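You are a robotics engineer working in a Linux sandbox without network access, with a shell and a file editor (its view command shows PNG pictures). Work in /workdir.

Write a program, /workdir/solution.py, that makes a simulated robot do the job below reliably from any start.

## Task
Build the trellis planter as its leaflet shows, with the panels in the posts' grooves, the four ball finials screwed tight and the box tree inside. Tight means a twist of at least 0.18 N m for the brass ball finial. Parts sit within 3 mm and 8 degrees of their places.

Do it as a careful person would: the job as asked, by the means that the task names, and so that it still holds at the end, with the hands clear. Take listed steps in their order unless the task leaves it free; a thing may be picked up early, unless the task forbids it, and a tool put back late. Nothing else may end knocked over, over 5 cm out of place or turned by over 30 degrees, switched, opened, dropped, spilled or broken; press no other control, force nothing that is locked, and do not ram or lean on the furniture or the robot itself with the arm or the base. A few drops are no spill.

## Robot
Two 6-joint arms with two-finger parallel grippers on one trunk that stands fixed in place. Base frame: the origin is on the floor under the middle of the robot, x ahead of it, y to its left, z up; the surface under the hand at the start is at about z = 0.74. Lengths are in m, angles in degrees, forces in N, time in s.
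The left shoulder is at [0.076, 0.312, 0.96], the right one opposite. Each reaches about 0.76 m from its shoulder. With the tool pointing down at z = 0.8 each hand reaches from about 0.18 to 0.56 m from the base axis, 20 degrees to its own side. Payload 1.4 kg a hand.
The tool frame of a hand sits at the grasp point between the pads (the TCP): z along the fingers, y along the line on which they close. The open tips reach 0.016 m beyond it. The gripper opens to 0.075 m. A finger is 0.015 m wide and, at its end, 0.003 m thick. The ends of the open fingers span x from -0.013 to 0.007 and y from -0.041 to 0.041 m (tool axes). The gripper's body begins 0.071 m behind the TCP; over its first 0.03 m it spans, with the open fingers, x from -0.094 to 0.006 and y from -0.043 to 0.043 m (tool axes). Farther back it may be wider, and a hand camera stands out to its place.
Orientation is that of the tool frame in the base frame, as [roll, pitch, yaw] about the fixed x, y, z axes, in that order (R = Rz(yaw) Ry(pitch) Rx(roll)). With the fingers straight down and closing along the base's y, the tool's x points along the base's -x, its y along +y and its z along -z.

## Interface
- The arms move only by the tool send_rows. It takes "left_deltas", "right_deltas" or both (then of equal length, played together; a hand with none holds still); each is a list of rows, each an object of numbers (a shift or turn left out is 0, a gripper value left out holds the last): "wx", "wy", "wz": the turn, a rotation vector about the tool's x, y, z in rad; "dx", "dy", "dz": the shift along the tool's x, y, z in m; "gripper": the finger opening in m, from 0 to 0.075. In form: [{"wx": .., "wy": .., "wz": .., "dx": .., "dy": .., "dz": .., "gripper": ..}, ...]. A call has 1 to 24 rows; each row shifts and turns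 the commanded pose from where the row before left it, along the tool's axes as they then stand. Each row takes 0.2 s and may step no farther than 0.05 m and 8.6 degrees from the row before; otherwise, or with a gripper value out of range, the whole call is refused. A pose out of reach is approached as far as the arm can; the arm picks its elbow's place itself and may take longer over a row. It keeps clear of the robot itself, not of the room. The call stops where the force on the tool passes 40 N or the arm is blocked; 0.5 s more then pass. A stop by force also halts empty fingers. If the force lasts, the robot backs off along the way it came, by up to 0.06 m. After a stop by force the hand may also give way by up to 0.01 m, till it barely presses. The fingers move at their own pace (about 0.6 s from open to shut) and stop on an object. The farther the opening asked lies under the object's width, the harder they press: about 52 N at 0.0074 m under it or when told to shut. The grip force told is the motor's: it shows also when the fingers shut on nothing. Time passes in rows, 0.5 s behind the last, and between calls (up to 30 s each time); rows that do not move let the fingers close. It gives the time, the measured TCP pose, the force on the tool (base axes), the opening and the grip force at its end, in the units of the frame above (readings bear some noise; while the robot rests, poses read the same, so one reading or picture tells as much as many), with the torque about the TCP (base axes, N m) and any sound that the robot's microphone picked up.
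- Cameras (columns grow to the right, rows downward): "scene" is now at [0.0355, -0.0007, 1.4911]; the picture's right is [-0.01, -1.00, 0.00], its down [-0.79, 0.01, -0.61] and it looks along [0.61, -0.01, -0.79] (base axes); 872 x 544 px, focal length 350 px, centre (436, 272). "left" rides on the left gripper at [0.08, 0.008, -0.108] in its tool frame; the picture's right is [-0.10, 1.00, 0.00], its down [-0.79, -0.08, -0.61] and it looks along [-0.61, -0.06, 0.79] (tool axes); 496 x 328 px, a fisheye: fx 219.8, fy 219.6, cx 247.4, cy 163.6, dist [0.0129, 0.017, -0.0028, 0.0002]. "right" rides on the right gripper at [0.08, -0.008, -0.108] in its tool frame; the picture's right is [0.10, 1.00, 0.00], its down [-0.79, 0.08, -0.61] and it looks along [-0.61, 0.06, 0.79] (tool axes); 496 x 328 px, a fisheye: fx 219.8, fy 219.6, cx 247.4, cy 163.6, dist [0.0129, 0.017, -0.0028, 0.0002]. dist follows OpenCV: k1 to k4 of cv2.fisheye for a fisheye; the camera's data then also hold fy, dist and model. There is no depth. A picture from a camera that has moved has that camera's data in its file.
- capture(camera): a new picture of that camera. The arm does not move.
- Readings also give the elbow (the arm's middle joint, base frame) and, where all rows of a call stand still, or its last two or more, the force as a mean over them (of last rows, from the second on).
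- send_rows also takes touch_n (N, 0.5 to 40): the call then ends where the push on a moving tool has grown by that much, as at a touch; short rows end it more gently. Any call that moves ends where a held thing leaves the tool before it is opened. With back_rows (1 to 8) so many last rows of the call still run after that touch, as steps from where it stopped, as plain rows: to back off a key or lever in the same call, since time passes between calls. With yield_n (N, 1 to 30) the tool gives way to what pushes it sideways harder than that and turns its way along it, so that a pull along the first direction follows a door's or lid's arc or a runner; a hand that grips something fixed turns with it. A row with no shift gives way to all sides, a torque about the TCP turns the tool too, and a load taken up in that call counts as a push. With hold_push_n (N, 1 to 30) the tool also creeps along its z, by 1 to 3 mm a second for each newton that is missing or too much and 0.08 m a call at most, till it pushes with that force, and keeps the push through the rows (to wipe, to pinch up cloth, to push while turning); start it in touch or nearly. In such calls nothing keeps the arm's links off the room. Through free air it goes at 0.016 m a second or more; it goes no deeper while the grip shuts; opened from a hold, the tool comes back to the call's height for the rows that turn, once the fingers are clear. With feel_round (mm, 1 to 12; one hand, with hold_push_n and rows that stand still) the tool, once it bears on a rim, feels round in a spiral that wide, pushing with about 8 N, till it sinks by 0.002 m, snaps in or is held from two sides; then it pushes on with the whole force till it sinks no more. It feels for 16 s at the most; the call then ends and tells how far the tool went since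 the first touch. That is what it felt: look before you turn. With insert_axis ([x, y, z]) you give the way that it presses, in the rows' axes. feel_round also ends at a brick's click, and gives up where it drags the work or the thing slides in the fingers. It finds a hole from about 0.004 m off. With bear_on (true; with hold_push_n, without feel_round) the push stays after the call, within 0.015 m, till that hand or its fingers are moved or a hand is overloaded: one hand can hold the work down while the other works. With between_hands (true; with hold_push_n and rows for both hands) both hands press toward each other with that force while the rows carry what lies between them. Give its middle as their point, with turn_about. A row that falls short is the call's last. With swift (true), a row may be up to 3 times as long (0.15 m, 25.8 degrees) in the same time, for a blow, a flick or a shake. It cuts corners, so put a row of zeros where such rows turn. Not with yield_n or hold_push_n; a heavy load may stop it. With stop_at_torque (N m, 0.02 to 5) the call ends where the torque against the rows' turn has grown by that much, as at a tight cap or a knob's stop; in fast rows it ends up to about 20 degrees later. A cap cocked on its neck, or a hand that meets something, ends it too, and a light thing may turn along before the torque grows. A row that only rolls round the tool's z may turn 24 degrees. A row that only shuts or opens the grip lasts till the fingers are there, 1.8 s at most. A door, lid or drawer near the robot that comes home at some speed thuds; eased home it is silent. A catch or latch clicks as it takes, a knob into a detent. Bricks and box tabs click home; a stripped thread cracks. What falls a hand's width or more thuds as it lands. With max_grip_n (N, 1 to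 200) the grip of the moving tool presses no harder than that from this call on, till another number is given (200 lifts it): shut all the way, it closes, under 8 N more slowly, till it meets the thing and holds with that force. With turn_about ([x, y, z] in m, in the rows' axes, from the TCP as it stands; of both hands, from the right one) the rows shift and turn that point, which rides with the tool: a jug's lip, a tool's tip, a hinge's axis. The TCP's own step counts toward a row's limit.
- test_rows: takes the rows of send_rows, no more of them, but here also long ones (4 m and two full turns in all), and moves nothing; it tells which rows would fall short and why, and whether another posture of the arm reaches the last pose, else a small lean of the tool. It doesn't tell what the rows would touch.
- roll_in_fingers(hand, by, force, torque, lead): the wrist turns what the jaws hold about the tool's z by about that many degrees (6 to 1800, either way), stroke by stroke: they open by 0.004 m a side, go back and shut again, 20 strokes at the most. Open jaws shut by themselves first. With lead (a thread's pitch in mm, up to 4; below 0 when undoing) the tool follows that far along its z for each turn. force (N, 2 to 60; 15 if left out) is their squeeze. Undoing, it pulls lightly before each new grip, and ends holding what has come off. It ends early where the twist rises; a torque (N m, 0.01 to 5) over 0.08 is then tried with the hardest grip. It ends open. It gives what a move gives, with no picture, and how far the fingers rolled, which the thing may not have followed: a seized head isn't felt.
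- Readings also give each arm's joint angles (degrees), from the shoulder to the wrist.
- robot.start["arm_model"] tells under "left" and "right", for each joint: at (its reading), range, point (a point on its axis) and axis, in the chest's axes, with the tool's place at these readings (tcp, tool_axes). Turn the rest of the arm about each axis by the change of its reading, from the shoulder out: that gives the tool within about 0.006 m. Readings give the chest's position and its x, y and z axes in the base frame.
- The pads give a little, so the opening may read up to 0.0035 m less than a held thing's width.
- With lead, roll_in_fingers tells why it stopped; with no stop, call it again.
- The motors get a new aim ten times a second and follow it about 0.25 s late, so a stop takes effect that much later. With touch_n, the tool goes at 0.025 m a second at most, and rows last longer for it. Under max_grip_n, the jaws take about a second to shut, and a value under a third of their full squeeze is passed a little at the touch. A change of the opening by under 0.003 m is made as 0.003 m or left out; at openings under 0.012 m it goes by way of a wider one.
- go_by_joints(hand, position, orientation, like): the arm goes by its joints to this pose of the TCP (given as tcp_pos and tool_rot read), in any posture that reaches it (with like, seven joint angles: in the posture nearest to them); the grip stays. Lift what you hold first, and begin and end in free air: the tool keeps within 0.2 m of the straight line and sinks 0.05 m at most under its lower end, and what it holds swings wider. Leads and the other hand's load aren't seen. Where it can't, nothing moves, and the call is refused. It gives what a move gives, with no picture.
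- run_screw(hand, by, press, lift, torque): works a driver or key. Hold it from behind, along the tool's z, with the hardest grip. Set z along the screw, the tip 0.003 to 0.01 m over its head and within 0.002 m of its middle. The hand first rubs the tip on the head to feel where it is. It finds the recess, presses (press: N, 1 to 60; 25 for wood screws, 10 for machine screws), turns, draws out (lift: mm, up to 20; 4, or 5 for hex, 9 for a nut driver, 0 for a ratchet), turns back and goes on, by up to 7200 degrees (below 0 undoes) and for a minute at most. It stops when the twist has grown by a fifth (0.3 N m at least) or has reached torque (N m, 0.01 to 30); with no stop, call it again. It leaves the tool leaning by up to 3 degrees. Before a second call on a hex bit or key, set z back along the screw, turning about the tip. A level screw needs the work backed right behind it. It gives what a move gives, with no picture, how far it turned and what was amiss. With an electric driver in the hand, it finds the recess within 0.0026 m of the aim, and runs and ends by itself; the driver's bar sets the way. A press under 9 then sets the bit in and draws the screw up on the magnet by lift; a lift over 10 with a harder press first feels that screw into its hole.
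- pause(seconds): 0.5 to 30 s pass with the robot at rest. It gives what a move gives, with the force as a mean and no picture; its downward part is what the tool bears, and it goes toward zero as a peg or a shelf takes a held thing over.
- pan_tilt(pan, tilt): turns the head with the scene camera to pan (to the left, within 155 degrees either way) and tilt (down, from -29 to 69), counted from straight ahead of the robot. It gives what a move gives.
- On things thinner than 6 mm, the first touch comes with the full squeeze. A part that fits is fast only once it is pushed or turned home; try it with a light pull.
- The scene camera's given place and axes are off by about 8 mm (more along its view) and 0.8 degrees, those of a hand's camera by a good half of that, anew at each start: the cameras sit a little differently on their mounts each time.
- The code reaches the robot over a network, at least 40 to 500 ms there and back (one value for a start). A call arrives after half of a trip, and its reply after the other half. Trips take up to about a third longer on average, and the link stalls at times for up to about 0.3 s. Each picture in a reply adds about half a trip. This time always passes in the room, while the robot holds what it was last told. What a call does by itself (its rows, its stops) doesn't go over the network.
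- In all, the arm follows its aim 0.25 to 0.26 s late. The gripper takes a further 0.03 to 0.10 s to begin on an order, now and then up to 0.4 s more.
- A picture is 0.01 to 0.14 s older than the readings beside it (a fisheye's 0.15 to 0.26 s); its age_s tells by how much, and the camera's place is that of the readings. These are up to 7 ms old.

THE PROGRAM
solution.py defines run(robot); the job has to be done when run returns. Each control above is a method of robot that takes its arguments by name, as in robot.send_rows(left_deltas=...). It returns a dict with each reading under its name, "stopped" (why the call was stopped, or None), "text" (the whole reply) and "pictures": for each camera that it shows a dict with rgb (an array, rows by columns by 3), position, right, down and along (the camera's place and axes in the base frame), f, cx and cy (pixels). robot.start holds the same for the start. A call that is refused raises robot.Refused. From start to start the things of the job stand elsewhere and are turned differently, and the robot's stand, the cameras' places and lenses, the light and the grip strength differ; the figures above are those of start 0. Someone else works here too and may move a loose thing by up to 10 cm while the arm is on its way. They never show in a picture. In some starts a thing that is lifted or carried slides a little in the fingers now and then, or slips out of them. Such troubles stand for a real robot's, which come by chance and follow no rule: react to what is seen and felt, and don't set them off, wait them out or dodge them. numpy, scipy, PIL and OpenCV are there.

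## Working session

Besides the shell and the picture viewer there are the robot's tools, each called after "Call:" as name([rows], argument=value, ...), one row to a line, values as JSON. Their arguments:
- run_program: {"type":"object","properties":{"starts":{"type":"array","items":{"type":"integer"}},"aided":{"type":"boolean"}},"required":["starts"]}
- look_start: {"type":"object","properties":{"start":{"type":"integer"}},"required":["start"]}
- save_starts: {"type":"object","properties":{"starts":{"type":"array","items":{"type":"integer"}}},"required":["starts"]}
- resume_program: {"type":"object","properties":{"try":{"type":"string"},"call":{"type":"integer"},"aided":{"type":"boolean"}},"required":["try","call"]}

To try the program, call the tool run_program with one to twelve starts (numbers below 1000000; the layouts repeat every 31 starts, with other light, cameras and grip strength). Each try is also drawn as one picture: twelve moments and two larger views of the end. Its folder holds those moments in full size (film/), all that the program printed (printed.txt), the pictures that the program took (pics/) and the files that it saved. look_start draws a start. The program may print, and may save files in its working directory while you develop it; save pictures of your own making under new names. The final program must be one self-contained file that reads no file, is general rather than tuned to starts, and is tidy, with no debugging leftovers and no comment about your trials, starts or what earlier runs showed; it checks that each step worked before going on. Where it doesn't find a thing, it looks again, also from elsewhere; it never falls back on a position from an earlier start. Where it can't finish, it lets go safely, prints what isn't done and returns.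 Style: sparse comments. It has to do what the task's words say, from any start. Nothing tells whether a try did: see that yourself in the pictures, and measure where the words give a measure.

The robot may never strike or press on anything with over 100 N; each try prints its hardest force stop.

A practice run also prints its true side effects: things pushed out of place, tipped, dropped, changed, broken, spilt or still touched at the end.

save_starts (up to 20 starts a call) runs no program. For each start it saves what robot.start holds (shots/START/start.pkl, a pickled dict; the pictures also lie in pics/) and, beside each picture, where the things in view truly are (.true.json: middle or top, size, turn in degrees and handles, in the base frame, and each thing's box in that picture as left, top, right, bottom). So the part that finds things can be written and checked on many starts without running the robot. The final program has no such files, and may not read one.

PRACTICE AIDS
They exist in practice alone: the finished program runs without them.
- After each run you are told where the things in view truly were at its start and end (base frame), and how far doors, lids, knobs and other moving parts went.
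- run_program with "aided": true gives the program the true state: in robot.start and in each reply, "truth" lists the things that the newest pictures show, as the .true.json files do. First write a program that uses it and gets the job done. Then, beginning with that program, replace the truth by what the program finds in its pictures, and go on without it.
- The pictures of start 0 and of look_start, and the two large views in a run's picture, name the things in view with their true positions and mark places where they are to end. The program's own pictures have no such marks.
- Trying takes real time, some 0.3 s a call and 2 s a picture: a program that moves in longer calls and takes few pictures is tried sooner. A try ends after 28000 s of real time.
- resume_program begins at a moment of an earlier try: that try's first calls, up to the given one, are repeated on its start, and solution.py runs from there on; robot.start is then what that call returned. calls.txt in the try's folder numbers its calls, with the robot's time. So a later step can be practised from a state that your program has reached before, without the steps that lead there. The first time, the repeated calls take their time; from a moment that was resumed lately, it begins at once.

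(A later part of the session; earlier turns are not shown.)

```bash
CENTRES = {'post': POST_LENGTH / 2, 'panel': PANEL_HEIGHT / 2, 'rim': 5 * MM, 'finial': BALL_HEIGHT, 'tree': 60 * MM}
GRIP_HEIGHTS = {'post': (50 * MM, 72 * MM), 'finial': (BALL_HEIGHT,), 'tree': (CROWN_HEIGHT,)}
LYING = {'post': shift(z=12 * MM) @ turn('y', 90) @ shift(z=-CENTRES['post']),
         'panel': shift(z=3 * MM) @ turn('x', 90) @ shift(z=-CENTRES['panel']),
         'finial': shift(z=13.5 * MM) @ turn('y', 77) @ shift(z=-CENTRES['finial']),
         'tree': shift(z=36 * MM) @ turn('y', 82) @ shift(z=-CENTRES['tree'])}
END_FOR_END = {'post': standing(0, 0, POST_LENGTH, 90) @ turn('x', 180),
               'panel': shift(z=PANEL_HEIGHT) @ turn('x', 180), 'rim': shift(z=10 * MM) @ turn('x', 180)}


def attitudes(kind):
    """The ways in which a part can rest on a flat top."""
    upright = {'post': 90, 'panel': 0, 'rim': 90}.get(kind, 1)
    lying = {'post': 180, 'panel': 180, 'rim': 0}.get(kind, 360)
    return ([turn('z', yaw) for yaw in range(0, upright, 15)]
            + [turn('z', yaw) @ LYING[kind] for yaw in range(0, lying, 15)])


def centre_of(part, pose=None):
    return apply(part.pose if pose is None else pose, CENTRES[part.kind] * UP)


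class Searcher(Cell):

    def overview(self, pan, tilt):
        self.clear_way()
        self.robot.pan_tilt(pan=pan, tilt=tilt)
        picture = self.robot.capture(camera='scene')['pictures']['scene']
        self.neck.local = camera_pose(picture)
        return Overview(picture, self.eye)

    def put(self, view, root, pose, spread):
        root.local, root.pivot = pose, np.eye(4)
        self.estimate.forget(root, spread)
        self.estimate.pin(view, root, 2.0)

    def locate(self, view, root):
        """Searches the whole table for a thing by its colours, and confirms it by its edges."""
        span = {'rack': 360, 'tree': 2}.get(root.kind, 90)
        ways = [standing(0, 0, REST_TOP * (root is self.rim), yaw_of(root.pose) + yaw) for yaw in range(-span // 2, span // 2, 6)]
        group, before = self.group(root), self.estimate.state()
        for score, pose in view.places(group, ways, table_grid(*SEARCH_AREA, 0.008), 3):
            self.put(view, root, pose, ANYWHERE)
            if score > 0.25 and self.estimate.find(view, group, self.things, 0.5) >= 0.5:
                return True
            self.estimate.restore(before)
        return False

    def locate_balls(self, view, balls):
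        """Shares the brass balls that a picture shows out among the finials. Returns those that got one."""
        others = [thing for thing in self.things if thing not in balls]
        places = view.places(balls[:1], [np.eye(4)], table_grid(*SEARCH_AREA, 0.003), 12)
        places = [pose for score, pose in places if score > 0.35 and not any(
            thing.shape.hides(apply(inv(thing.pose), self.eye.at), apply(inv(thing.pose) @ pose, [BALL_HEIGHT * UP]))
            for thing in others)][:len(balls)]
        gaps = [[np.linalg.norm(ball.at - pose[:3, 3]) for pose in places] for ball in balls]
        pairs = list(zip(*linear_sum_assignment(np.sqrt(gaps))))
        for i, j in pairs:
            self.put(view, balls[i], places[j], doubt((100, 100, 0.2), 0))
        return [balls[i] for i, _ in pairs]

    def survey(self):
        """Finds whatever stands loose on the table, looking again from other sides if need be."""
        roots = [self.base] + [self.rack] * (len(self.group(self.rack)) > 1)
        missing = roots + [thing for thing in (self.rim, self.tree) if not thing.parent]
        balls = [finial for finial in self.finials if not finial.parent]
        for pan, tilt in HEAD_POSES:
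            view = self.overview(pan, tilt)
            found = [thing for thing in missing if self.locate(view, thing)]
            missing = [thing for thing in missing if thing not in found]
            seen = self.locate_balls(view, balls) if balls else []
            balls = balls if len(seen) < len(balls) else []
            for thing in found + seen:
                thing.sure = True
            if not missing and not balls:
                break
        for thing in self.things:
            thing.sure &= bool(thing.parent) or not thing.stray
        if self.table_edge is None:
            self.table_edge = view.near_edge()
        if self.rim.sure and not self.rest.sure:
            self.rest.local, self.rest.sure = levelled(self.rim.pose), True
        for root in roots:
            if not root.sure:
                raise Trouble(f'the {root.kind} is not to be found')

    def on_ground(self, grid):
        """Lifts points of the table onto the flat things that cover them."""
        grid = grid.copy()
        for thing, top in ((self.rack, RACK_TOP), (self.rest, REST_TOP), (self.rack, SLAB_TOP), (self.base, SLAB_TOP)):
            points = apply(inv(thing.pose), grid) * [1, 1, 0] + (top - 3 * MM) * UP
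            grid[thing.shape.hides(100 * UP, points), 2] = TABLE + top
        return grid

    def others(self, part):
        return [thing for thing in self.things if thing.sure and thing is not part]

    def peer(self, part, spot, swing):
        """Takes a close picture of a spot, with the hand turned aside by about `swing`."""
        height, options = part.shape.skin[:, 2].max() + 0.04, []
        for arm, aside, lift, back, lean in itertools.product(self.arms.values(), (0, -40, 40), (0, 0.05, 0.1), (0, 0.07), (0, 20)):
            pose = standing(*spot + (height + lift) * UP, bearing(arm.side, spot) + aside) @ shift(x=-back) @ pointing(0, lean)
            cost = 150 * lift + 200 * back + abs(aside - swing) / 3 - lean / 5
            options.append((cost + self.strain(arm, [pose], FULL_OPENING, [part]), (arm, pose)))
        arm, pose = self.cheapest(options)
        if apart(arm.pose, pose)[0] > 0.1:
            self.clear_way(arm)
            self.fly(arm, pose, FULL_OPENING)
        arm.line(pose, opening=FULL_OPENING)
        view = self.picture(arm, Overview)
        for root in (self.base, self.rack):
            if self.in_view(arm, view, root):
                self.estimate.loosen(root, ON_TABLE[0][0])
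                self.estimate.find(view, self.group(root), self.screens(arm), 0.5)
        return arm, view

    def lay(self, part, pose, spread):
        part.local, part.pivot = pose, inv(pose) @ shift(*centre_of(part, pose))
        self.estimate.forget(part, spread)

    def suppose(self, arm, view, part, pose, spread, tally=(0.0, 0.0)):
        """Fits a part to the picture from a guess, changing nothing. Returns (edges confirmed, expected) and the pose."""
        before = self.estimate.state()
        self.lay(part, pose, spread)
        self.estimate.find(view, [part], self.screens(arm), 0.0)
        edges, pose = Edges(view, part, self.screens(arm)).measure(1.4), part.pose
        self.estimate.restore(before)
        return np.add(tally, (edges.hits(), edges.extent() + 2)), pose

    def inspect(self, part, spot):
        """Looks at a spot from three sides. Returns whether the part is there."""
        def ranked(guesses):
            return sorted(guesses, key=lambda guess: guess[0] @ (-1, 0.35))

        arm, view = self.peer(part, spot, 0)
        grid = self.on_ground(table_grid(*(spot[:2, None] + [-0.08, 0.08]), 0.004))
        view.without(self.others(part))
        places = [view.places([part], [attitude], grid, 1)[0] for attitude in attitudes(part.kind)]
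        least = max(0.3, 0.6 * max(score for score, _ in places))
        guesses = ranked(self.suppose(arm, view, part, pose, RESTING) for score, pose in places if score > least)[:4]
        guesses += [self.suppose(arm, view, part, pose, LEANING) for _, pose in guesses]
        guesses += [self.suppose(arm, view, part, home.pose, UPRIGHT) for home in part.homes
                    if np.linalg.norm(home.at - spot) < 0.12]
        guesses = ranked(guesses)[:5]
        if not guesses or np.divide(*guesses[0][0]) < 0.4:
            return False
        if part.kind == 'post':
            guesses = [self.suppose(arm, view, part, guesses[0][1] @ turn('z', 90 * k), UPRIGHT) for k in range(4)]
        for swing in (40, -40):
            arm, view = self.peer(part, self.on_ground(centre_of(part, guesses[0][1])[None] * [1, 1, 0] + TABLE * UP)[0], swing)
            guesses = ranked(self.suppose(arm, view, part, pose, doubt(3, 3), tally) for tally, pose in guesses)
        tally, pose = guesses[0]
        if np.divide(*tally) < 0.42:
            return False
        self.lay(part, pose, doubt(3, 3))
        self.estimate.find(view, [part], self.screens(arm), 0.0)
        self.interpret(part)
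        return True

    def interpret(self, part):
        """Decides whether a part that was found again sits in one of its homes, stands or lies."""
        pose, part.sure = part.pose, True
        if part.kind in END_FOR_END and pose[2, 2] < -0.1:
            pose = pose @ END_FOR_END[part.kind]
        self.lay(part, pose, doubt(2, 2))
        if tilt_of(pose) > 7:
            return
        for home in part.homes:
            off = centre_of(part) - centre_of(part, home.pose)
            if home.parent and np.hypot(*off[:2]) < 2.7 * MM and abs(off[2]) < 4 * MM:
                part.parent, part.local, part.pivot = home.parent, home.local, np.eye(4)
                self.estimate.forget(part, SEATED)
                return
        foot = self.on_ground(centre_of(part)[None] * [1, 1, 0] + TABLE * UP)[0]
        if abs(foot[2] - pose[2, 3]) < 6 * MM:
            self.lay(part, standing(*foot, yaw_of(pose)), UPRIGHT)

    def seek(self, part):
        """Finds a part that is not where it should be: where its colour shows, else where it was, else anywhere."""
        view = self.overview(*HEAD_POSES[self.failures % len(HEAD_POSES)]).without(self.others(part))
        places = view.places([part], attitudes(part.kind), self.on_ground(table_grid(*SEARCH_AREA, 0.006)), 6)
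        places.sort(key=lambda place: min(np.linalg.norm(place[1][:3, 3] - part.at), 0.5) - place[0])
        spots = [centre_of(part, pose) for score, pose in places if score > 0.45][:3]
        spots += [part.at] + [home.at for home in part.homes]
        spots += sorted(table_grid((0.28, 0.65), (-0.42, 0.43), 0.14), key=lambda spot: np.linalg.norm(spot - part.at))[:6]
        for spot in self.on_ground(np.array(spots) * [1, 1, 0] + TABLE * UP):
            within_reach = min(np.linalg.norm(spot - shoulder(side)) for side in SIGN) < 0.72
            if within_reach and self.inspect(part, spot):
                return
        raise Trouble(f'the {part.kind} is not to be found')

    # -------- standing parts up

    def free_spots(self, part):
        grid = table_grid((0.3, 0.56), (-0.36, 0.37), 0.04)
        points = np.vstack([thing.skin for thing in self.things if thing is not part])
        room = np.linalg.norm(grid[:, None, :2] - points[:, :2], axis=2).min(1) - np.abs(part.shape.skin[:, :2]).max()
        return distinct(grid[np.argsort(-room)][:max((room > 0.05).sum(), 4)], 1.0, 0.07, 10)

    def landings(self, arm, part, hold, spots):
        """Costs and poses for setting a part down, upright if at all possible."""
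        ways = [(0, np.eye(4))] + [(0, END_FOR_END['post'])] * (part.kind == 'post')
        ways += [(150, LYING[part.kind] @ turn('z', 90 * k)) for k in range(4) if part.kind in GRIP_HEIGHTS]
        for (toll, way), spot, yaw in itertools.product(ways, spots, range(0, 360, 30)):
            pose = standing(*spot, yaw) @ way
            if (way @ hold)[2, 2] < -0.5 and abs((way @ hold)[2, 1]) < 0.3 and arm.margin(pose @ hold) > 4:
                cost = self.strain(arm, [pose @ hold], OPENINGS[part.kind], [part])
                yield toll + cost + self.strain(arm, [raised(pose @ hold, 0.06)]), pose

    def set_down(self, arm):
        part = arm.held
        self.look(arm)
        pose = self.cheapest(self.landings(arm, part, inv(arm.palm.local @ part.local), self.free_spots(part)))
        self.fly(arm, pose @ inv(arm.palm.local @ part.local))
        for height in (0.04, 0.012):
            arm.line(raised(pose, height) @ inv(arm.palm.local @ part.local))
            self.look(arm)
        arm.line(raised(pose, -3 * MM) @ inv(arm.palm.local @ part.local), free=False, speed=0.01)
        part.sure, part.stray, part.homes = False, True, []
        self.let_go(arm, None, pose, doubt(3, 3))
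        arm.rise(0.05)

    def stand_up(self, part):
        """Takes a lying part at such a slant that the wrist can turn it upright."""
        if part.kind not in GRIP_HEIGHTS:
            raise Trouble(f'the {part.kind} lies flat, too wide for the fingers')
        ends = [np.eye(4)] + [END_FOR_END['post']] * (part.kind == 'post')
        spots, options = self.free_spots(part)[:4], []
        for arm, end, height, quarter, lean in itertools.product(
                self.arms.values(), ends, GRIP_HEIGHTS[part.kind], range(4), (-90, -55, -45, -35, 35, 45, 55, 70, 90)):
            hold = end @ shift(z=height) @ pointing(90 * quarter, lean) @ shift(3 * MM, 0, -6 * MM)
            tool = part.pose @ hold
            if tool[2, 2] < -0.6 and abs(tool[2, 1]) < 0.5:
                cost = self.strain(arm, [raised(tool, h) for h in (0, 0.03, 0.06)], OPENINGS[part.kind], [part])
                if cost < UNFIT:
                    cost += min((toll for toll, _ in self.landings(arm, part, hold, spots)), default=UNFIT)
                    options.append((cost, (arm, hold)))
        arm, hold = self.cheapest(options)
        self.take(arm, part, hold, partial(self.set_down, arm))
E
cat > src/h_build.py <<'E'


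# ---------------------------------------------------------------- the job

BUILD_SPOT, BUILD_SPREAD = np.array([0.32, 0.025]), np.array([0.005, 0.012])
HAULED = (doubt((2, 1, 2), (1.5, 2.5, 4)), 0.0), (doubt((4, 2, 4), (3, 5, 8)), 0.08)
CLEARANCES = {'post': 2.0 * MM, 'panel': 1.2 * MM, 'rim': 1.3 * MM, 'finial': 1.2 * MM}
STUD_LEAD, TREE_LIFT = 5.5 * MM, RIM_TOP - SLAB_TOP + 0.045
SCREW_TORQUE, LEAST_TURNS = 0.26, 4.5
PATIENCE = 24


def corner(index, height):
    """A pose on one of the base's rods; a post there has its grooves facing its neighbours."""
    return turn('z', 90 * index) @ shift(-ROD_OFFSET, -ROD_OFFSET, height)


def side_of(index):
    return turn('z', 90 * index) @ shift(0, -ROD_OFFSET, SLAB_TOP)


class Fitting:
    """A held part's way into its seat on the base, and the search for the hole."""

    def __init__(self, arm, base, seat):
        self.arm, self.part, self.base, self.seat = arm, arm.held, base, seat
        self.part.homes[1:] = [Frame(base, seat)]
        self.aside = np.zeros(3)
        self.spots = table_grid((-6 * MM, 6.1 * MM), (-6 * MM, 6.1 * MM), MM / 2) * [1, 1, 0]
        ahead = unit(self.goal(0)[:3, 0] * [1, 1, 0])
        self.odds = (1 + (self.spots @ ahead / (3 * MM)) ** 2 + (self.spots @ np.cross(UP, ahead) / (2 * MM)) ** 2) ** -2

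    @property
    def offset(self):
        return self.part.at - (self.base.pose @ self.seat)[:3, 3]

    @property
    def height(self):
        return self.offset[2]

    def goal(self, height):
        """The tool's pose that holds the part this far above its seat."""
        return shift(*self.aside + height * UP) @ self.base.pose @ self.seat @ inv(self.arm.palm.local @ self.part.local)

    def missed(self):
        """Notes that the hole is not where the part stands, and aims at the likeliest place left."""
        gaps = np.linalg.norm((self.spots - self.offset)[:, :2], axis=1)
        self.odds *= 1 - 0.8 * np.exp(-(gaps / CLEARANCES[self.part.kind]) ** 2)
        self.aside = self.spots[self.odds.argmax()]

    def lower(self, height):
        """Goes down for as long as the part follows. Returns whether it came that low."""
        while self.height > height + 2 * MM:
            before = self.height
            self.arm.line(self.goal(max(before - 25 * MM, height)), free=False, speed=0.01)
            if self.height > before - MM:
                break
        return self.height < height + 8 * MM


class Builder(Searcher):

    def __init__(self, robot):
        super().__init__(robot)
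        self.turns, self.tight, self.site, self.shaken = {}, [], None, False

    def loose(self, kind):
        return [thing for thing in self.things if thing.kind == kind and thing.parent is not self.base]

    def prepare(self):
        for arm in self.arms.values():
            self.park(arm)
            self.calibrate(arm)
        self.survey()

    # -------- the base

    def plan_slide(self):
        """A way for the base across the table to where both hands reach all over it."""
        step, grid = 0.01, table_grid((0.22, 0.72), (-0.25, 0.25), 0.01)
        others = np.vstack([thing.skin for thing in self.things if thing not in self.group(self.base)])
        others = np.unique(others[:, :2].round(2), axis=0)
        room = np.abs(grid[:, None, :2] - others).max(2).min(1) - 86 * MM
        room = np.minimum(room, grid[:, 0] - 70 * MM - self.table_edge)
        toll = 1 + np.maximum(25 - room / MM, 0) ** 2 / 60
        lengths = np.linalg.norm(grid[:, None] - grid, axis=2) / step
        graph = np.where(lengths < 2.3, lengths * (toll + toll[:, None]) / 2, 0)
        start = np.linalg.norm(grid - self.base.at, axis=1).argmin()
        cost, previous = dijkstra(graph, indices=start, return_predecessors=True)
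        route = [(cost + toll + (((grid[:, :2] - BUILD_SPOT) / BUILD_SPREAD) ** 2).sum(1)).argmin()]
        while route[0] != start:
            route.insert(0, previous[route[0]])
        return grid[route]

    def askew(self):
        return wrap(yaw_of(self.base.pose), 90)

    def off_site(self, slack=1.0):
        return np.linalg.norm(self.site - self.base.at) > 0.015 * slack or abs(self.askew()) > 10 * slack

    def plan_pull(self, route):
        spots = list(route[::-2][::-1][1:]) + [route[-1]] * 2
        turns = np.minimum(6.0 * np.arange(1, len(spots) + 1), abs(self.askew())) * np.sign(self.askew())
        legs = [standing(*spot, yaw_of(self.base.pose) - by) for spot, by in zip(spots, turns)]
        way, group, options = unit(spots[:3][-1] - self.base.at), self.group(self.base), []
        for arm, rod, quarter, lean in itertools.product(self.arms.values(), range(4), range(4), (20, 30, 40)):
            hold = corner(rod, 0.075) @ pointing(90 * quarter, lean)
            start = self.base.pose @ hold
            cost = self.strain(arm, [raised(start, 0.06)])
            cost += self.strain(arm, [start], 0.03) if cost < UNFIT else 0
            count = 0
            while cost < UNFIT and count < len(legs) and self.strain(arm, [legs[count] @ hold], 0.03, group) < 22:
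                count += 1
            if count >= 2:
                lever = (start[:3, 3] - self.base.at) / ROD_OFFSET
                drift = np.sign(np.cross(lever, way)[2])
                cost += 3 * drift * self.askew() - 8 * lever @ way - 4 * min(count, 6) + lean / 10
                options.append((cost, (arm, hold, legs[:count], drift)))
        return self.cheapest(options)

    def pull(self, arm, hold, legs, drift):
        """Pulls the base by one rod and turns it square, till another rod should take over."""
        self.reach_for(arm, self.base, hold, 0.04)
        arm.grip(0)
        if arm.gap < 5 * MM:
            raise Trouble('the fingers missed the rod')
        self.attach(arm, self.base, inv(hold))
        lead = np.zeros(6)
        try:
            for leg in legs:
                lead = arm.haul(leg @ hold, lead)
                self.track(arm, self.picture(arm), arm.palm, self.group(self.base), HAULED)
                if drift * self.askew() > 7 or apart(leg, self.base.pose)[0] > 0.05:
                    break
        finally:
            self.let_go(arm, None, levelled(self.base.pose), doubt((5, 5, 0.3), (0.1, 0.1, 3)), 0.04)
            arm.rise(0.06)
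        self.look(arm, self.base)

    def slide_base(self):
        for _ in range(10):
            route = self.plan_slide()
            self.site = route[-1]
            if not self.off_site():
                return
            self.pull(*self.plan_pull(route))
        raise Trouble('the base does not come within reach')

    # -------- fitting a held part

    def approach(self, arm, seat, height):
        fit = Fitting(arm, self.base, seat)
        self.fly(arm, fit.goal(height))
        arm.line(fit.goal(height))
        self.look(arm, self.base)
        return fit

    def leave(self, arm, seat, lift=0.045, spread=SEATED):
        """Lets go, draws the hand back and checks that the part sits where it should."""
        part = arm.held
        self.let_go(arm, self.base, seat, spread)
        arm.rise(lift)
        seen = agreement([Edges(self.look(arm, self.base), part, self.screens(arm)).measure(1.4)])
        off = part.local[:3, 3] - seat[:3, 3]
        if seen < 0.3 or np.hypot(*off[:2]) > 2.7 * MM or abs(off[2]) > 4 * MM:
            self.mistrust(part)
            raise Trouble(f'the {part.kind} does not sit in its place')

    def slide_in(self, arm, seat, entry, release=MM):
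        """Lowers a part over rods or into grooves, which it first meets `entry` above its seat."""
        fit = self.approach(arm, seat, entry + 20 * MM)
        for _ in range(12):
            arm.line(fit.goal(entry + 11 * MM))
            self.look(arm, self.base, steady=True)
            arm.line(fit.goal(entry + 4 * MM), fit.goal(entry - 9 * MM), free=False)
            self.look(arm, self.base, steady=True)
            if fit.height < entry - 4 * MM and tilt_of(fit.part.pose) < 4 and fit.lower(release):
                return self.leave(arm, seat)
            fit.missed()
            arm.rise(entry + 22 * MM - fit.height, free=False)
            self.look(arm, self.base)
        raise Trouble(f'the {fit.part.kind} does not go in')

    def thread_on(self, arm, seat):
        """Dabs a finial on its stud, here and there, till it sinks to the start of the thread."""
        fit = self.approach(arm, seat, STUD_LEAD + 20 * MM)
        for attempt in range(40):
            arm.line(fit.goal(STUD_LEAD + (6 if attempt % 4 else 11) * MM), free=False)
            if attempt % 4 == 0:
                self.look(arm, self.base)
            arm.line(fit.goal(STUD_LEAD + 3 * MM), fit.goal(-4 * MM), free=False)
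            if fit.height < STUD_LEAD - MM:
                self.look(arm, self.base)
                if fit.height < STUD_LEAD - 3 * MM:
                    return self.leave(arm, seat, 0.03)
            fit.missed()
        raise Trouble('the finial does not go on')

    def centre_in(self, arm, seat):
        """Lowers the tree through the rim, and sets it down again till it stands in the middle."""
        fit = self.approach(arm, seat, TREE_LIFT - 0.01)
        for height in (110 * MM, 75 * MM, 35 * MM):
            arm.line(fit.goal(height))
            self.look(arm, self.base)
        for tolerance in np.linspace(1.3, 2.5, 12) * MM:
            for height in (9 * MM, -3 * MM):
                arm.line(fit.goal(height), free=False)
                self.look(arm, self.base)
            aside = fit.offset * [1, 1, 0]
            if fit.height < 3.5 * MM and np.linalg.norm(aside) < tolerance:
                return self.leave(arm, seat, 0.02, doubt((2, 2, 2), (0.2, 0.2, 2)))
            fit.aside = np.clip(fit.aside - 0.4 * aside, -6 * MM, 6 * MM)
        raise Trouble('the tree does not come to the middle')

    # -------- choosing a part, a hand and a hold

    def plan(self, kind, seats, ways):
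        """The nearest standing part, and the best of its ways that leaves a fitting seat for each of the rest."""
        taken = [thing.local[:2, 3] for thing in self.group(self.base) if thing.kind == kind]
        seats = [seat for seat in seats if all(np.linalg.norm(seat[:2, 3] - spot) > 0.02 for spot in taken)]
        parts = sorted((part for part in self.loose(kind) if not fallen(part)), key=lambda part: part.at[0])
        table = np.full((len(parts), len(seats)), UNFIT)
        options = [list(ways(part, seats, parts[:k + 1])) for k, part in enumerate(parts)]
        for row, choices in zip(table, options):
            for cost, index, _ in choices:
                row[index] = min(row[index], cost)
        best, self.focus = linear_sum_assignment(table)[1][0], parts[0]
        return parts[0], self.cheapest((cost, choice) for cost, index, choice in options[0] if index == best)

    def post_ways(self, post, seats, gone):
        for arm, quarter, lean in itertools.product(self.arms.values(), range(4), (10, 15, 20, 25, 30, 35)):
            hold = shift(z=POST_LENGTH - 7 * MM) @ pointing(90 * quarter, lean) @ shift(x=3 * MM)
            cost = self.strain(arm, [raised(post.pose @ hold, h) for h in (0, 0.05)], OPENINGS['post'], gone) + lean / 5
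            for index, seat in enumerate(seats) if cost < UNFIT else ():
                place = self.base.pose @ seat @ hold
                total = cost + self.strain(arm, [raised(place, STUD_TOP - SLAB_TOP + 0.02)])
                for release in (0.002, 0.008, 0.014, 0.022) if total < UNFIT else ():
                    yield (total + self.strain(arm, [raised(place, release)], 0.04) + release * 700,
                           index, (arm, hold, seat, release))

    def panel_ways(self, panel, seats, gone):
        for arm, half, lean, slant in itertools.product(self.arms.values(), range(2), (0, 10, 20), range(0, 25, 4)):
            depth = (19 if slant <= 4 else 12) * MM
            hold = shift(z=PANEL_HEIGHT - depth) @ pointing(180 * half, lean) @ shift(3 * MM, 0, -16 * MM)
            hinge = shift(z=PANEL_HEIGHT - depth / 2)
            outward = np.sign((panel.at - shoulder(arm.side)) @ panel.pose[:3, 1])
            grasp = hinge @ turn('x', outward * slant) @ inv(hinge) @ hold
            cost = self.strain(arm, [raised(panel.pose @ grasp, h) for h in (0, 0.03)], OPENINGS['panel'], gone)
            for (index, seat), flip in itertools.product(enumerate(seats), (0, 180)) if cost < UNFIT else ():
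                place = self.base.pose @ seat @ turn('z', flip) @ hold
                total = cost + 2 * slant + lean / 5 + self.strain(arm, [raised(place, POST_LENGTH + 0.02)])
                if total < UNFIT:
                    yield (total + self.strain(arm, [place], 0.024),
                           index, (arm, hold, grasp if slant else None, seat @ turn('z', flip)))

    def rim_ways(self, rim, seats, gone):
        for arm, bar, half, lean in itertools.product(self.arms.values(), range(4), range(2), (0, 10, 20, 30)):
            hold = turn('z', 90 * bar) @ shift(0, -57.5 * MM, MM) @ pointing(180 * half, lean) @ shift(z=-16 * MM)
            cost = self.strain(arm, [raised(rim.pose @ hold, h) for h in (0, 0.05)], OPENINGS['rim'], [rim, self.rest])
            for quarter in range(4) if cost < UNFIT else ():
                seat = seats[0] @ turn('z', 90 * quarter)
                place = self.base.pose @ seat @ hold
                total = cost + lean / 5 + apart(place, rim.pose @ hold)[1] / 30
                yield total + self.strain(arm, [place, raised(place, 0.05)]), 0, (arm, hold, seat)

    def round_ways(self, holds, lift, part, seats, gone):
        """Ways to take a round part and set it down with the hand pointing about away from its shoulder."""
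        for arm, (toll, hold), swing in itertools.product(self.arms.values(), holds, (0, -25, 25, -50, 50, -80, 80)):
            hold = turn('z', bearing(arm.side, part.at) + swing - yaw_of(part.pose)) @ hold
            cost = self.strain(arm, [raised(part.pose @ hold, h) for h in (0, 0.03, 0.06)], OPENINGS[part.kind], gone)
            for (index, seat), aside in itertools.product(enumerate(seats), (0, -30, 30)) if cost < UNFIT else ():
                spot = self.base.pose @ seat
                seat = seat @ turn('z', bearing(arm.side, spot[:3, 3]) + aside - heading(spot @ hold))
                place = self.base.pose @ seat @ hold
                total = cost + toll + (abs(swing) + abs(aside)) / 10 + self.strain(arm, [raised(place, lift)])
                yield total + self.strain(arm, [place], OPENINGS[part.kind], gone), index, (arm, hold, seat)

    # -------- the leaflet's steps

    def fetch_post(self):
        post, (arm, hold, seat, release) = self.plan('post', [corner(i, SLAB_TOP) for i in range(4)], self.post_ways)
        self.take(arm, post, hold, partial(self.slide_in, arm, seat, STUD_TOP - SLAB_TOP, release))

    def fetch_panel(self):
        panel, (arm, hold, grasp, seat) = self.plan('panel', [side_of(i) for i in range(4)], self.panel_ways)
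        self.take(arm, panel, hold, partial(self.slide_in, arm, seat, POST_LENGTH), grasp)

    def fetch_rim(self):
        rim, (arm, hold, seat) = self.plan('rim', [shift(z=POST_TOP)], self.rim_ways)
        self.take(arm, rim, hold, partial(self.slide_in, arm, seat, STUD_TOP - POST_TOP))

    def fetch_finial(self):
        holds = [(lean / 5, shift(z=BALL_HEIGHT) @ pointing(0, lean) @ shift(3 * MM, 0, -6 * MM)) for lean in (0, 15, 30, 40)]
        seats = [corner(i, STUD_TOP - STUD_LEAD) for i in range(4)]
        finial, (arm, hold, seat) = self.plan('finial', seats, partial(self.round_ways, holds, 0.03))
        self.turns[finial] = 0.0
        self.take(arm, finial, hold, partial(self.thread_on, arm, seat))

    def fetch_tree(self):
        holds = [(abs(lean - 40) / 5, shift(z=CROWN_HEIGHT) @ pointing(0, lean) @ shift(x=6 * MM)) for lean in range(20, 70, 10)]
        tree, (arm, hold, seat) = self.plan('tree', [shift(z=SLAB_TOP)], partial(self.round_ways, holds, TREE_LIFT))
        self.take(arm, tree, hold, partial(self.centre_in, arm, seat))

    def tighten(self):
        """Turns a finial down till it has met the torque twice."""
        finial = min((finial for finial in self.finials if finial not in self.tight), key=lambda finial: finial.at[1])
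        self.focus, options = finial, []
        for arm, lean in itertools.product(self.arms.values(), (0, 3, 6)):
            yaw = bearing(arm.side, finial.at) - yaw_of(finial.pose)
            hold = shift(z=BALL_HEIGHT) @ pointing(yaw, lean) @ shift(z=-5 * MM)
            cost = self.strain(arm, [finial.pose @ turn('z', by) @ hold for by in (-20, 0, 20)]) + lean
            options.append((cost + 100 * np.linalg.norm(shoulder(arm.side) - finial.at), (arm, hold)))
        (arm, hold), stops = self.cheapest(options), 0
        for _ in range(12):
            height = max(STUD_TOP - STUD_LEAD - self.turns[finial] * THREAD_PITCH, RIM_TOP)
            finial.local = levelled(finial.local, height)
            finial.homes = [Frame(self.base, finial.local)]
            self.estimate.forget(finial, doubt((0.3, 0.3, 0.5), 0))
            if apart(arm.pose, finial.pose @ hold)[0] > 0.06:
                self.clear_way(arm)
                self.fly(arm, finial.pose @ hold, OPENINGS['finial'])
            arm.line(raised(finial.pose @ hold, 0.015), opening=OPENINGS['finial'])
            self.look(arm, self.base)
            arm.settle(finial.pose @ hold)
            rolled, tight = arm.roll(1260, SCREW_TORQUE)
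            self.turns[finial] += rolled / 360
            stops += tight and self.turns[finial] > LEAST_TURNS
            arm.grip(OPENINGS['finial'])
            if stops == 2:
                self.tight.append(finial)
                return arm.rise(0.03)
        raise Trouble('the finial does not come tight')

    # -------- keeping on

    def mistrust(self, part):
        """Has a part looked for again."""
        if part.parent is not self.base:
            part.homes = part.homes or [Frame(part.parent, part.local)]
        part.parent, part.local, part.sure, part.stray = None, part.pose, False, True

    def free_hands(self):
        """Notes what has been dropped, opens empty fingers and lifts the hands off the work."""
        for arm in self.arms.values():
            part = arm.held
            if arm.has_dropped:
                self.detach(arm, None, levelled(part.pose), np.zeros(6))
                self.mistrust(part)
            if arm.held:
                arm.grip(0)
            elif apart(arm.pose, PARKED[arm.side])[0] > 0.05:
                arm.grip(np.clip(arm.gap + 0.012, 0.03, FULL_OPENING) if arm.gap < 0.04 else arm.gap)
            if self.lowest(arm, arm.pose) < TABLE + 0.2:
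                arm.rise(0.035, free=False)

    def regroup(self):
        self.free_hands()
        part, self.focus = self.focus, None
        if part and self.failures >= 2 and all(arm.held is not part for arm in self.arms.values()):
            self.mistrust(part)
        self.survey()
        self.shaken = False

    def next_step(self):
        """What to do now, or None once the planter is finished."""
        if self.shaken:
            return self.regroup
        if not self.base.sure:
            return self.prepare
        for arm in self.arms.values():
            if arm.held:
                afresh = self.failures % 4 == 3 and arm.held.kind != 'panel'
                return partial(self.set_down, arm) if afresh else arm.errand
        bare = len(self.group(self.base)) == 1
        if self.site is None or self.off_site(1 + self.failures / 3 if bare else 3) and (bare or self.failures % 2 == 0):
            return self.slide_base
        for kind, fetch in (('post', self.fetch_post), ('panel', self.fetch_panel), ('rim', self.fetch_rim),
                            ('finial', self.fetch_finial), ('tree', self.fetch_tree)):
            parts = self.loose(kind)
            unsure, lying = [part for part in parts if not part.sure], [part for part in parts if fallen(part)]
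            if kind == 'tree' and len(self.tight) < len(self.finials):
                return self.tighten
            if unsure:
                return partial(self.seek, unsure[0])
            if lying and (self.failures % 2 or len(lying) == len(parts)):
                return partial(self.stand_up, lying[0])
            if parts:
                return fetch
        if any(apart(arm.pose, PARKED[side])[0] > 0.05 for side, arm in self.arms.items()):
            return self.clear_way

    def build(self):
        """Works till the planter is finished, or till too many steps in a row have brought it no further."""
        best, idle, reason = 0, 0, None
        while step := self.next_step():
            if idle > PATIENCE:
                return self.give_up(reason)
            try:
                step()
            except (Trouble, self.robot.Refused, np.linalg.LinAlgError) as trouble:
                self.shaken, self.failures, reason = True, self.failures + 1, trouble
            done, idle = len(self.group(self.base)) + len(self.tight), idle + 1
            if done > best and not self.shaken:
                best, idle, self.failures, self.focus = done, 0, 0, None

    def give_up(self, reason):
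        steps = [self.free_hands] + [partial(self.set_down, arm) for arm in self.arms.values() if arm.held] + [self.clear_way]
        for step in steps:
            with suppress(Trouble, self.robot.Refused, np.linalg.LinAlgError):
                step()
        left = [f'{len(self.loose(kind))} x {kind} to fit' for kind in MASSES if self.loose(kind)]
        left += [f'{len(self.finials) - len(self.tight)} x finial to tighten'] * (len(self.tight) < len(self.finials))
        print(f'Stopped because {reason}. Not done:', ', '.join(left) or 'parking the arms')


def run(robot):
    Builder(robot).build()
E
python - <<'E'
import sys;sys.path.insert(0,'/workdir/dev')
from ed import sub
sub('src/b_shapes.py',"REST_TOP, RACK_ROW = 17 * MM, np.array","REST_TOP, RACK_TOP, RACK_ROW = 17 * MM, 8 * MM, np.array")
sub('src/f_cell.py',"UNFIT = 1000.0\n","UNFIT, UNSEEN = 1000.0, shift(x=2.0)\n")
sub('src/d_arm.py',"self.command, self.held, self.load = None, None, 0.0","self.command, self.held, self.errand, self.load = None, None, None, 0.0")
sub('src/g_search.py',"class Searcher(Cell):\n","def fallen(part):\n    return tilt_of(part.pose) > (55 if part.kind in ('panel', 'rim') else 30)\n\n\nclass Searcher(Cell):\n")
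E
```

```text
Traceback (most recent call last):
  File "/tmp/ed1.py", line 80, in <module>
    s=open('/workdir/src/'+D).read();i=s.index("    def feel(self)");j=s.index("    def grip(self");open('/workdir/src/'+D,'w').write(s[:i]+s[j:])
      ~~~~^^^^^^^^^^^^^^^^^^^
FileNotFoundError: [Errno 2] No such file or directory: '/workdir/src/src/d_arm.py'
```

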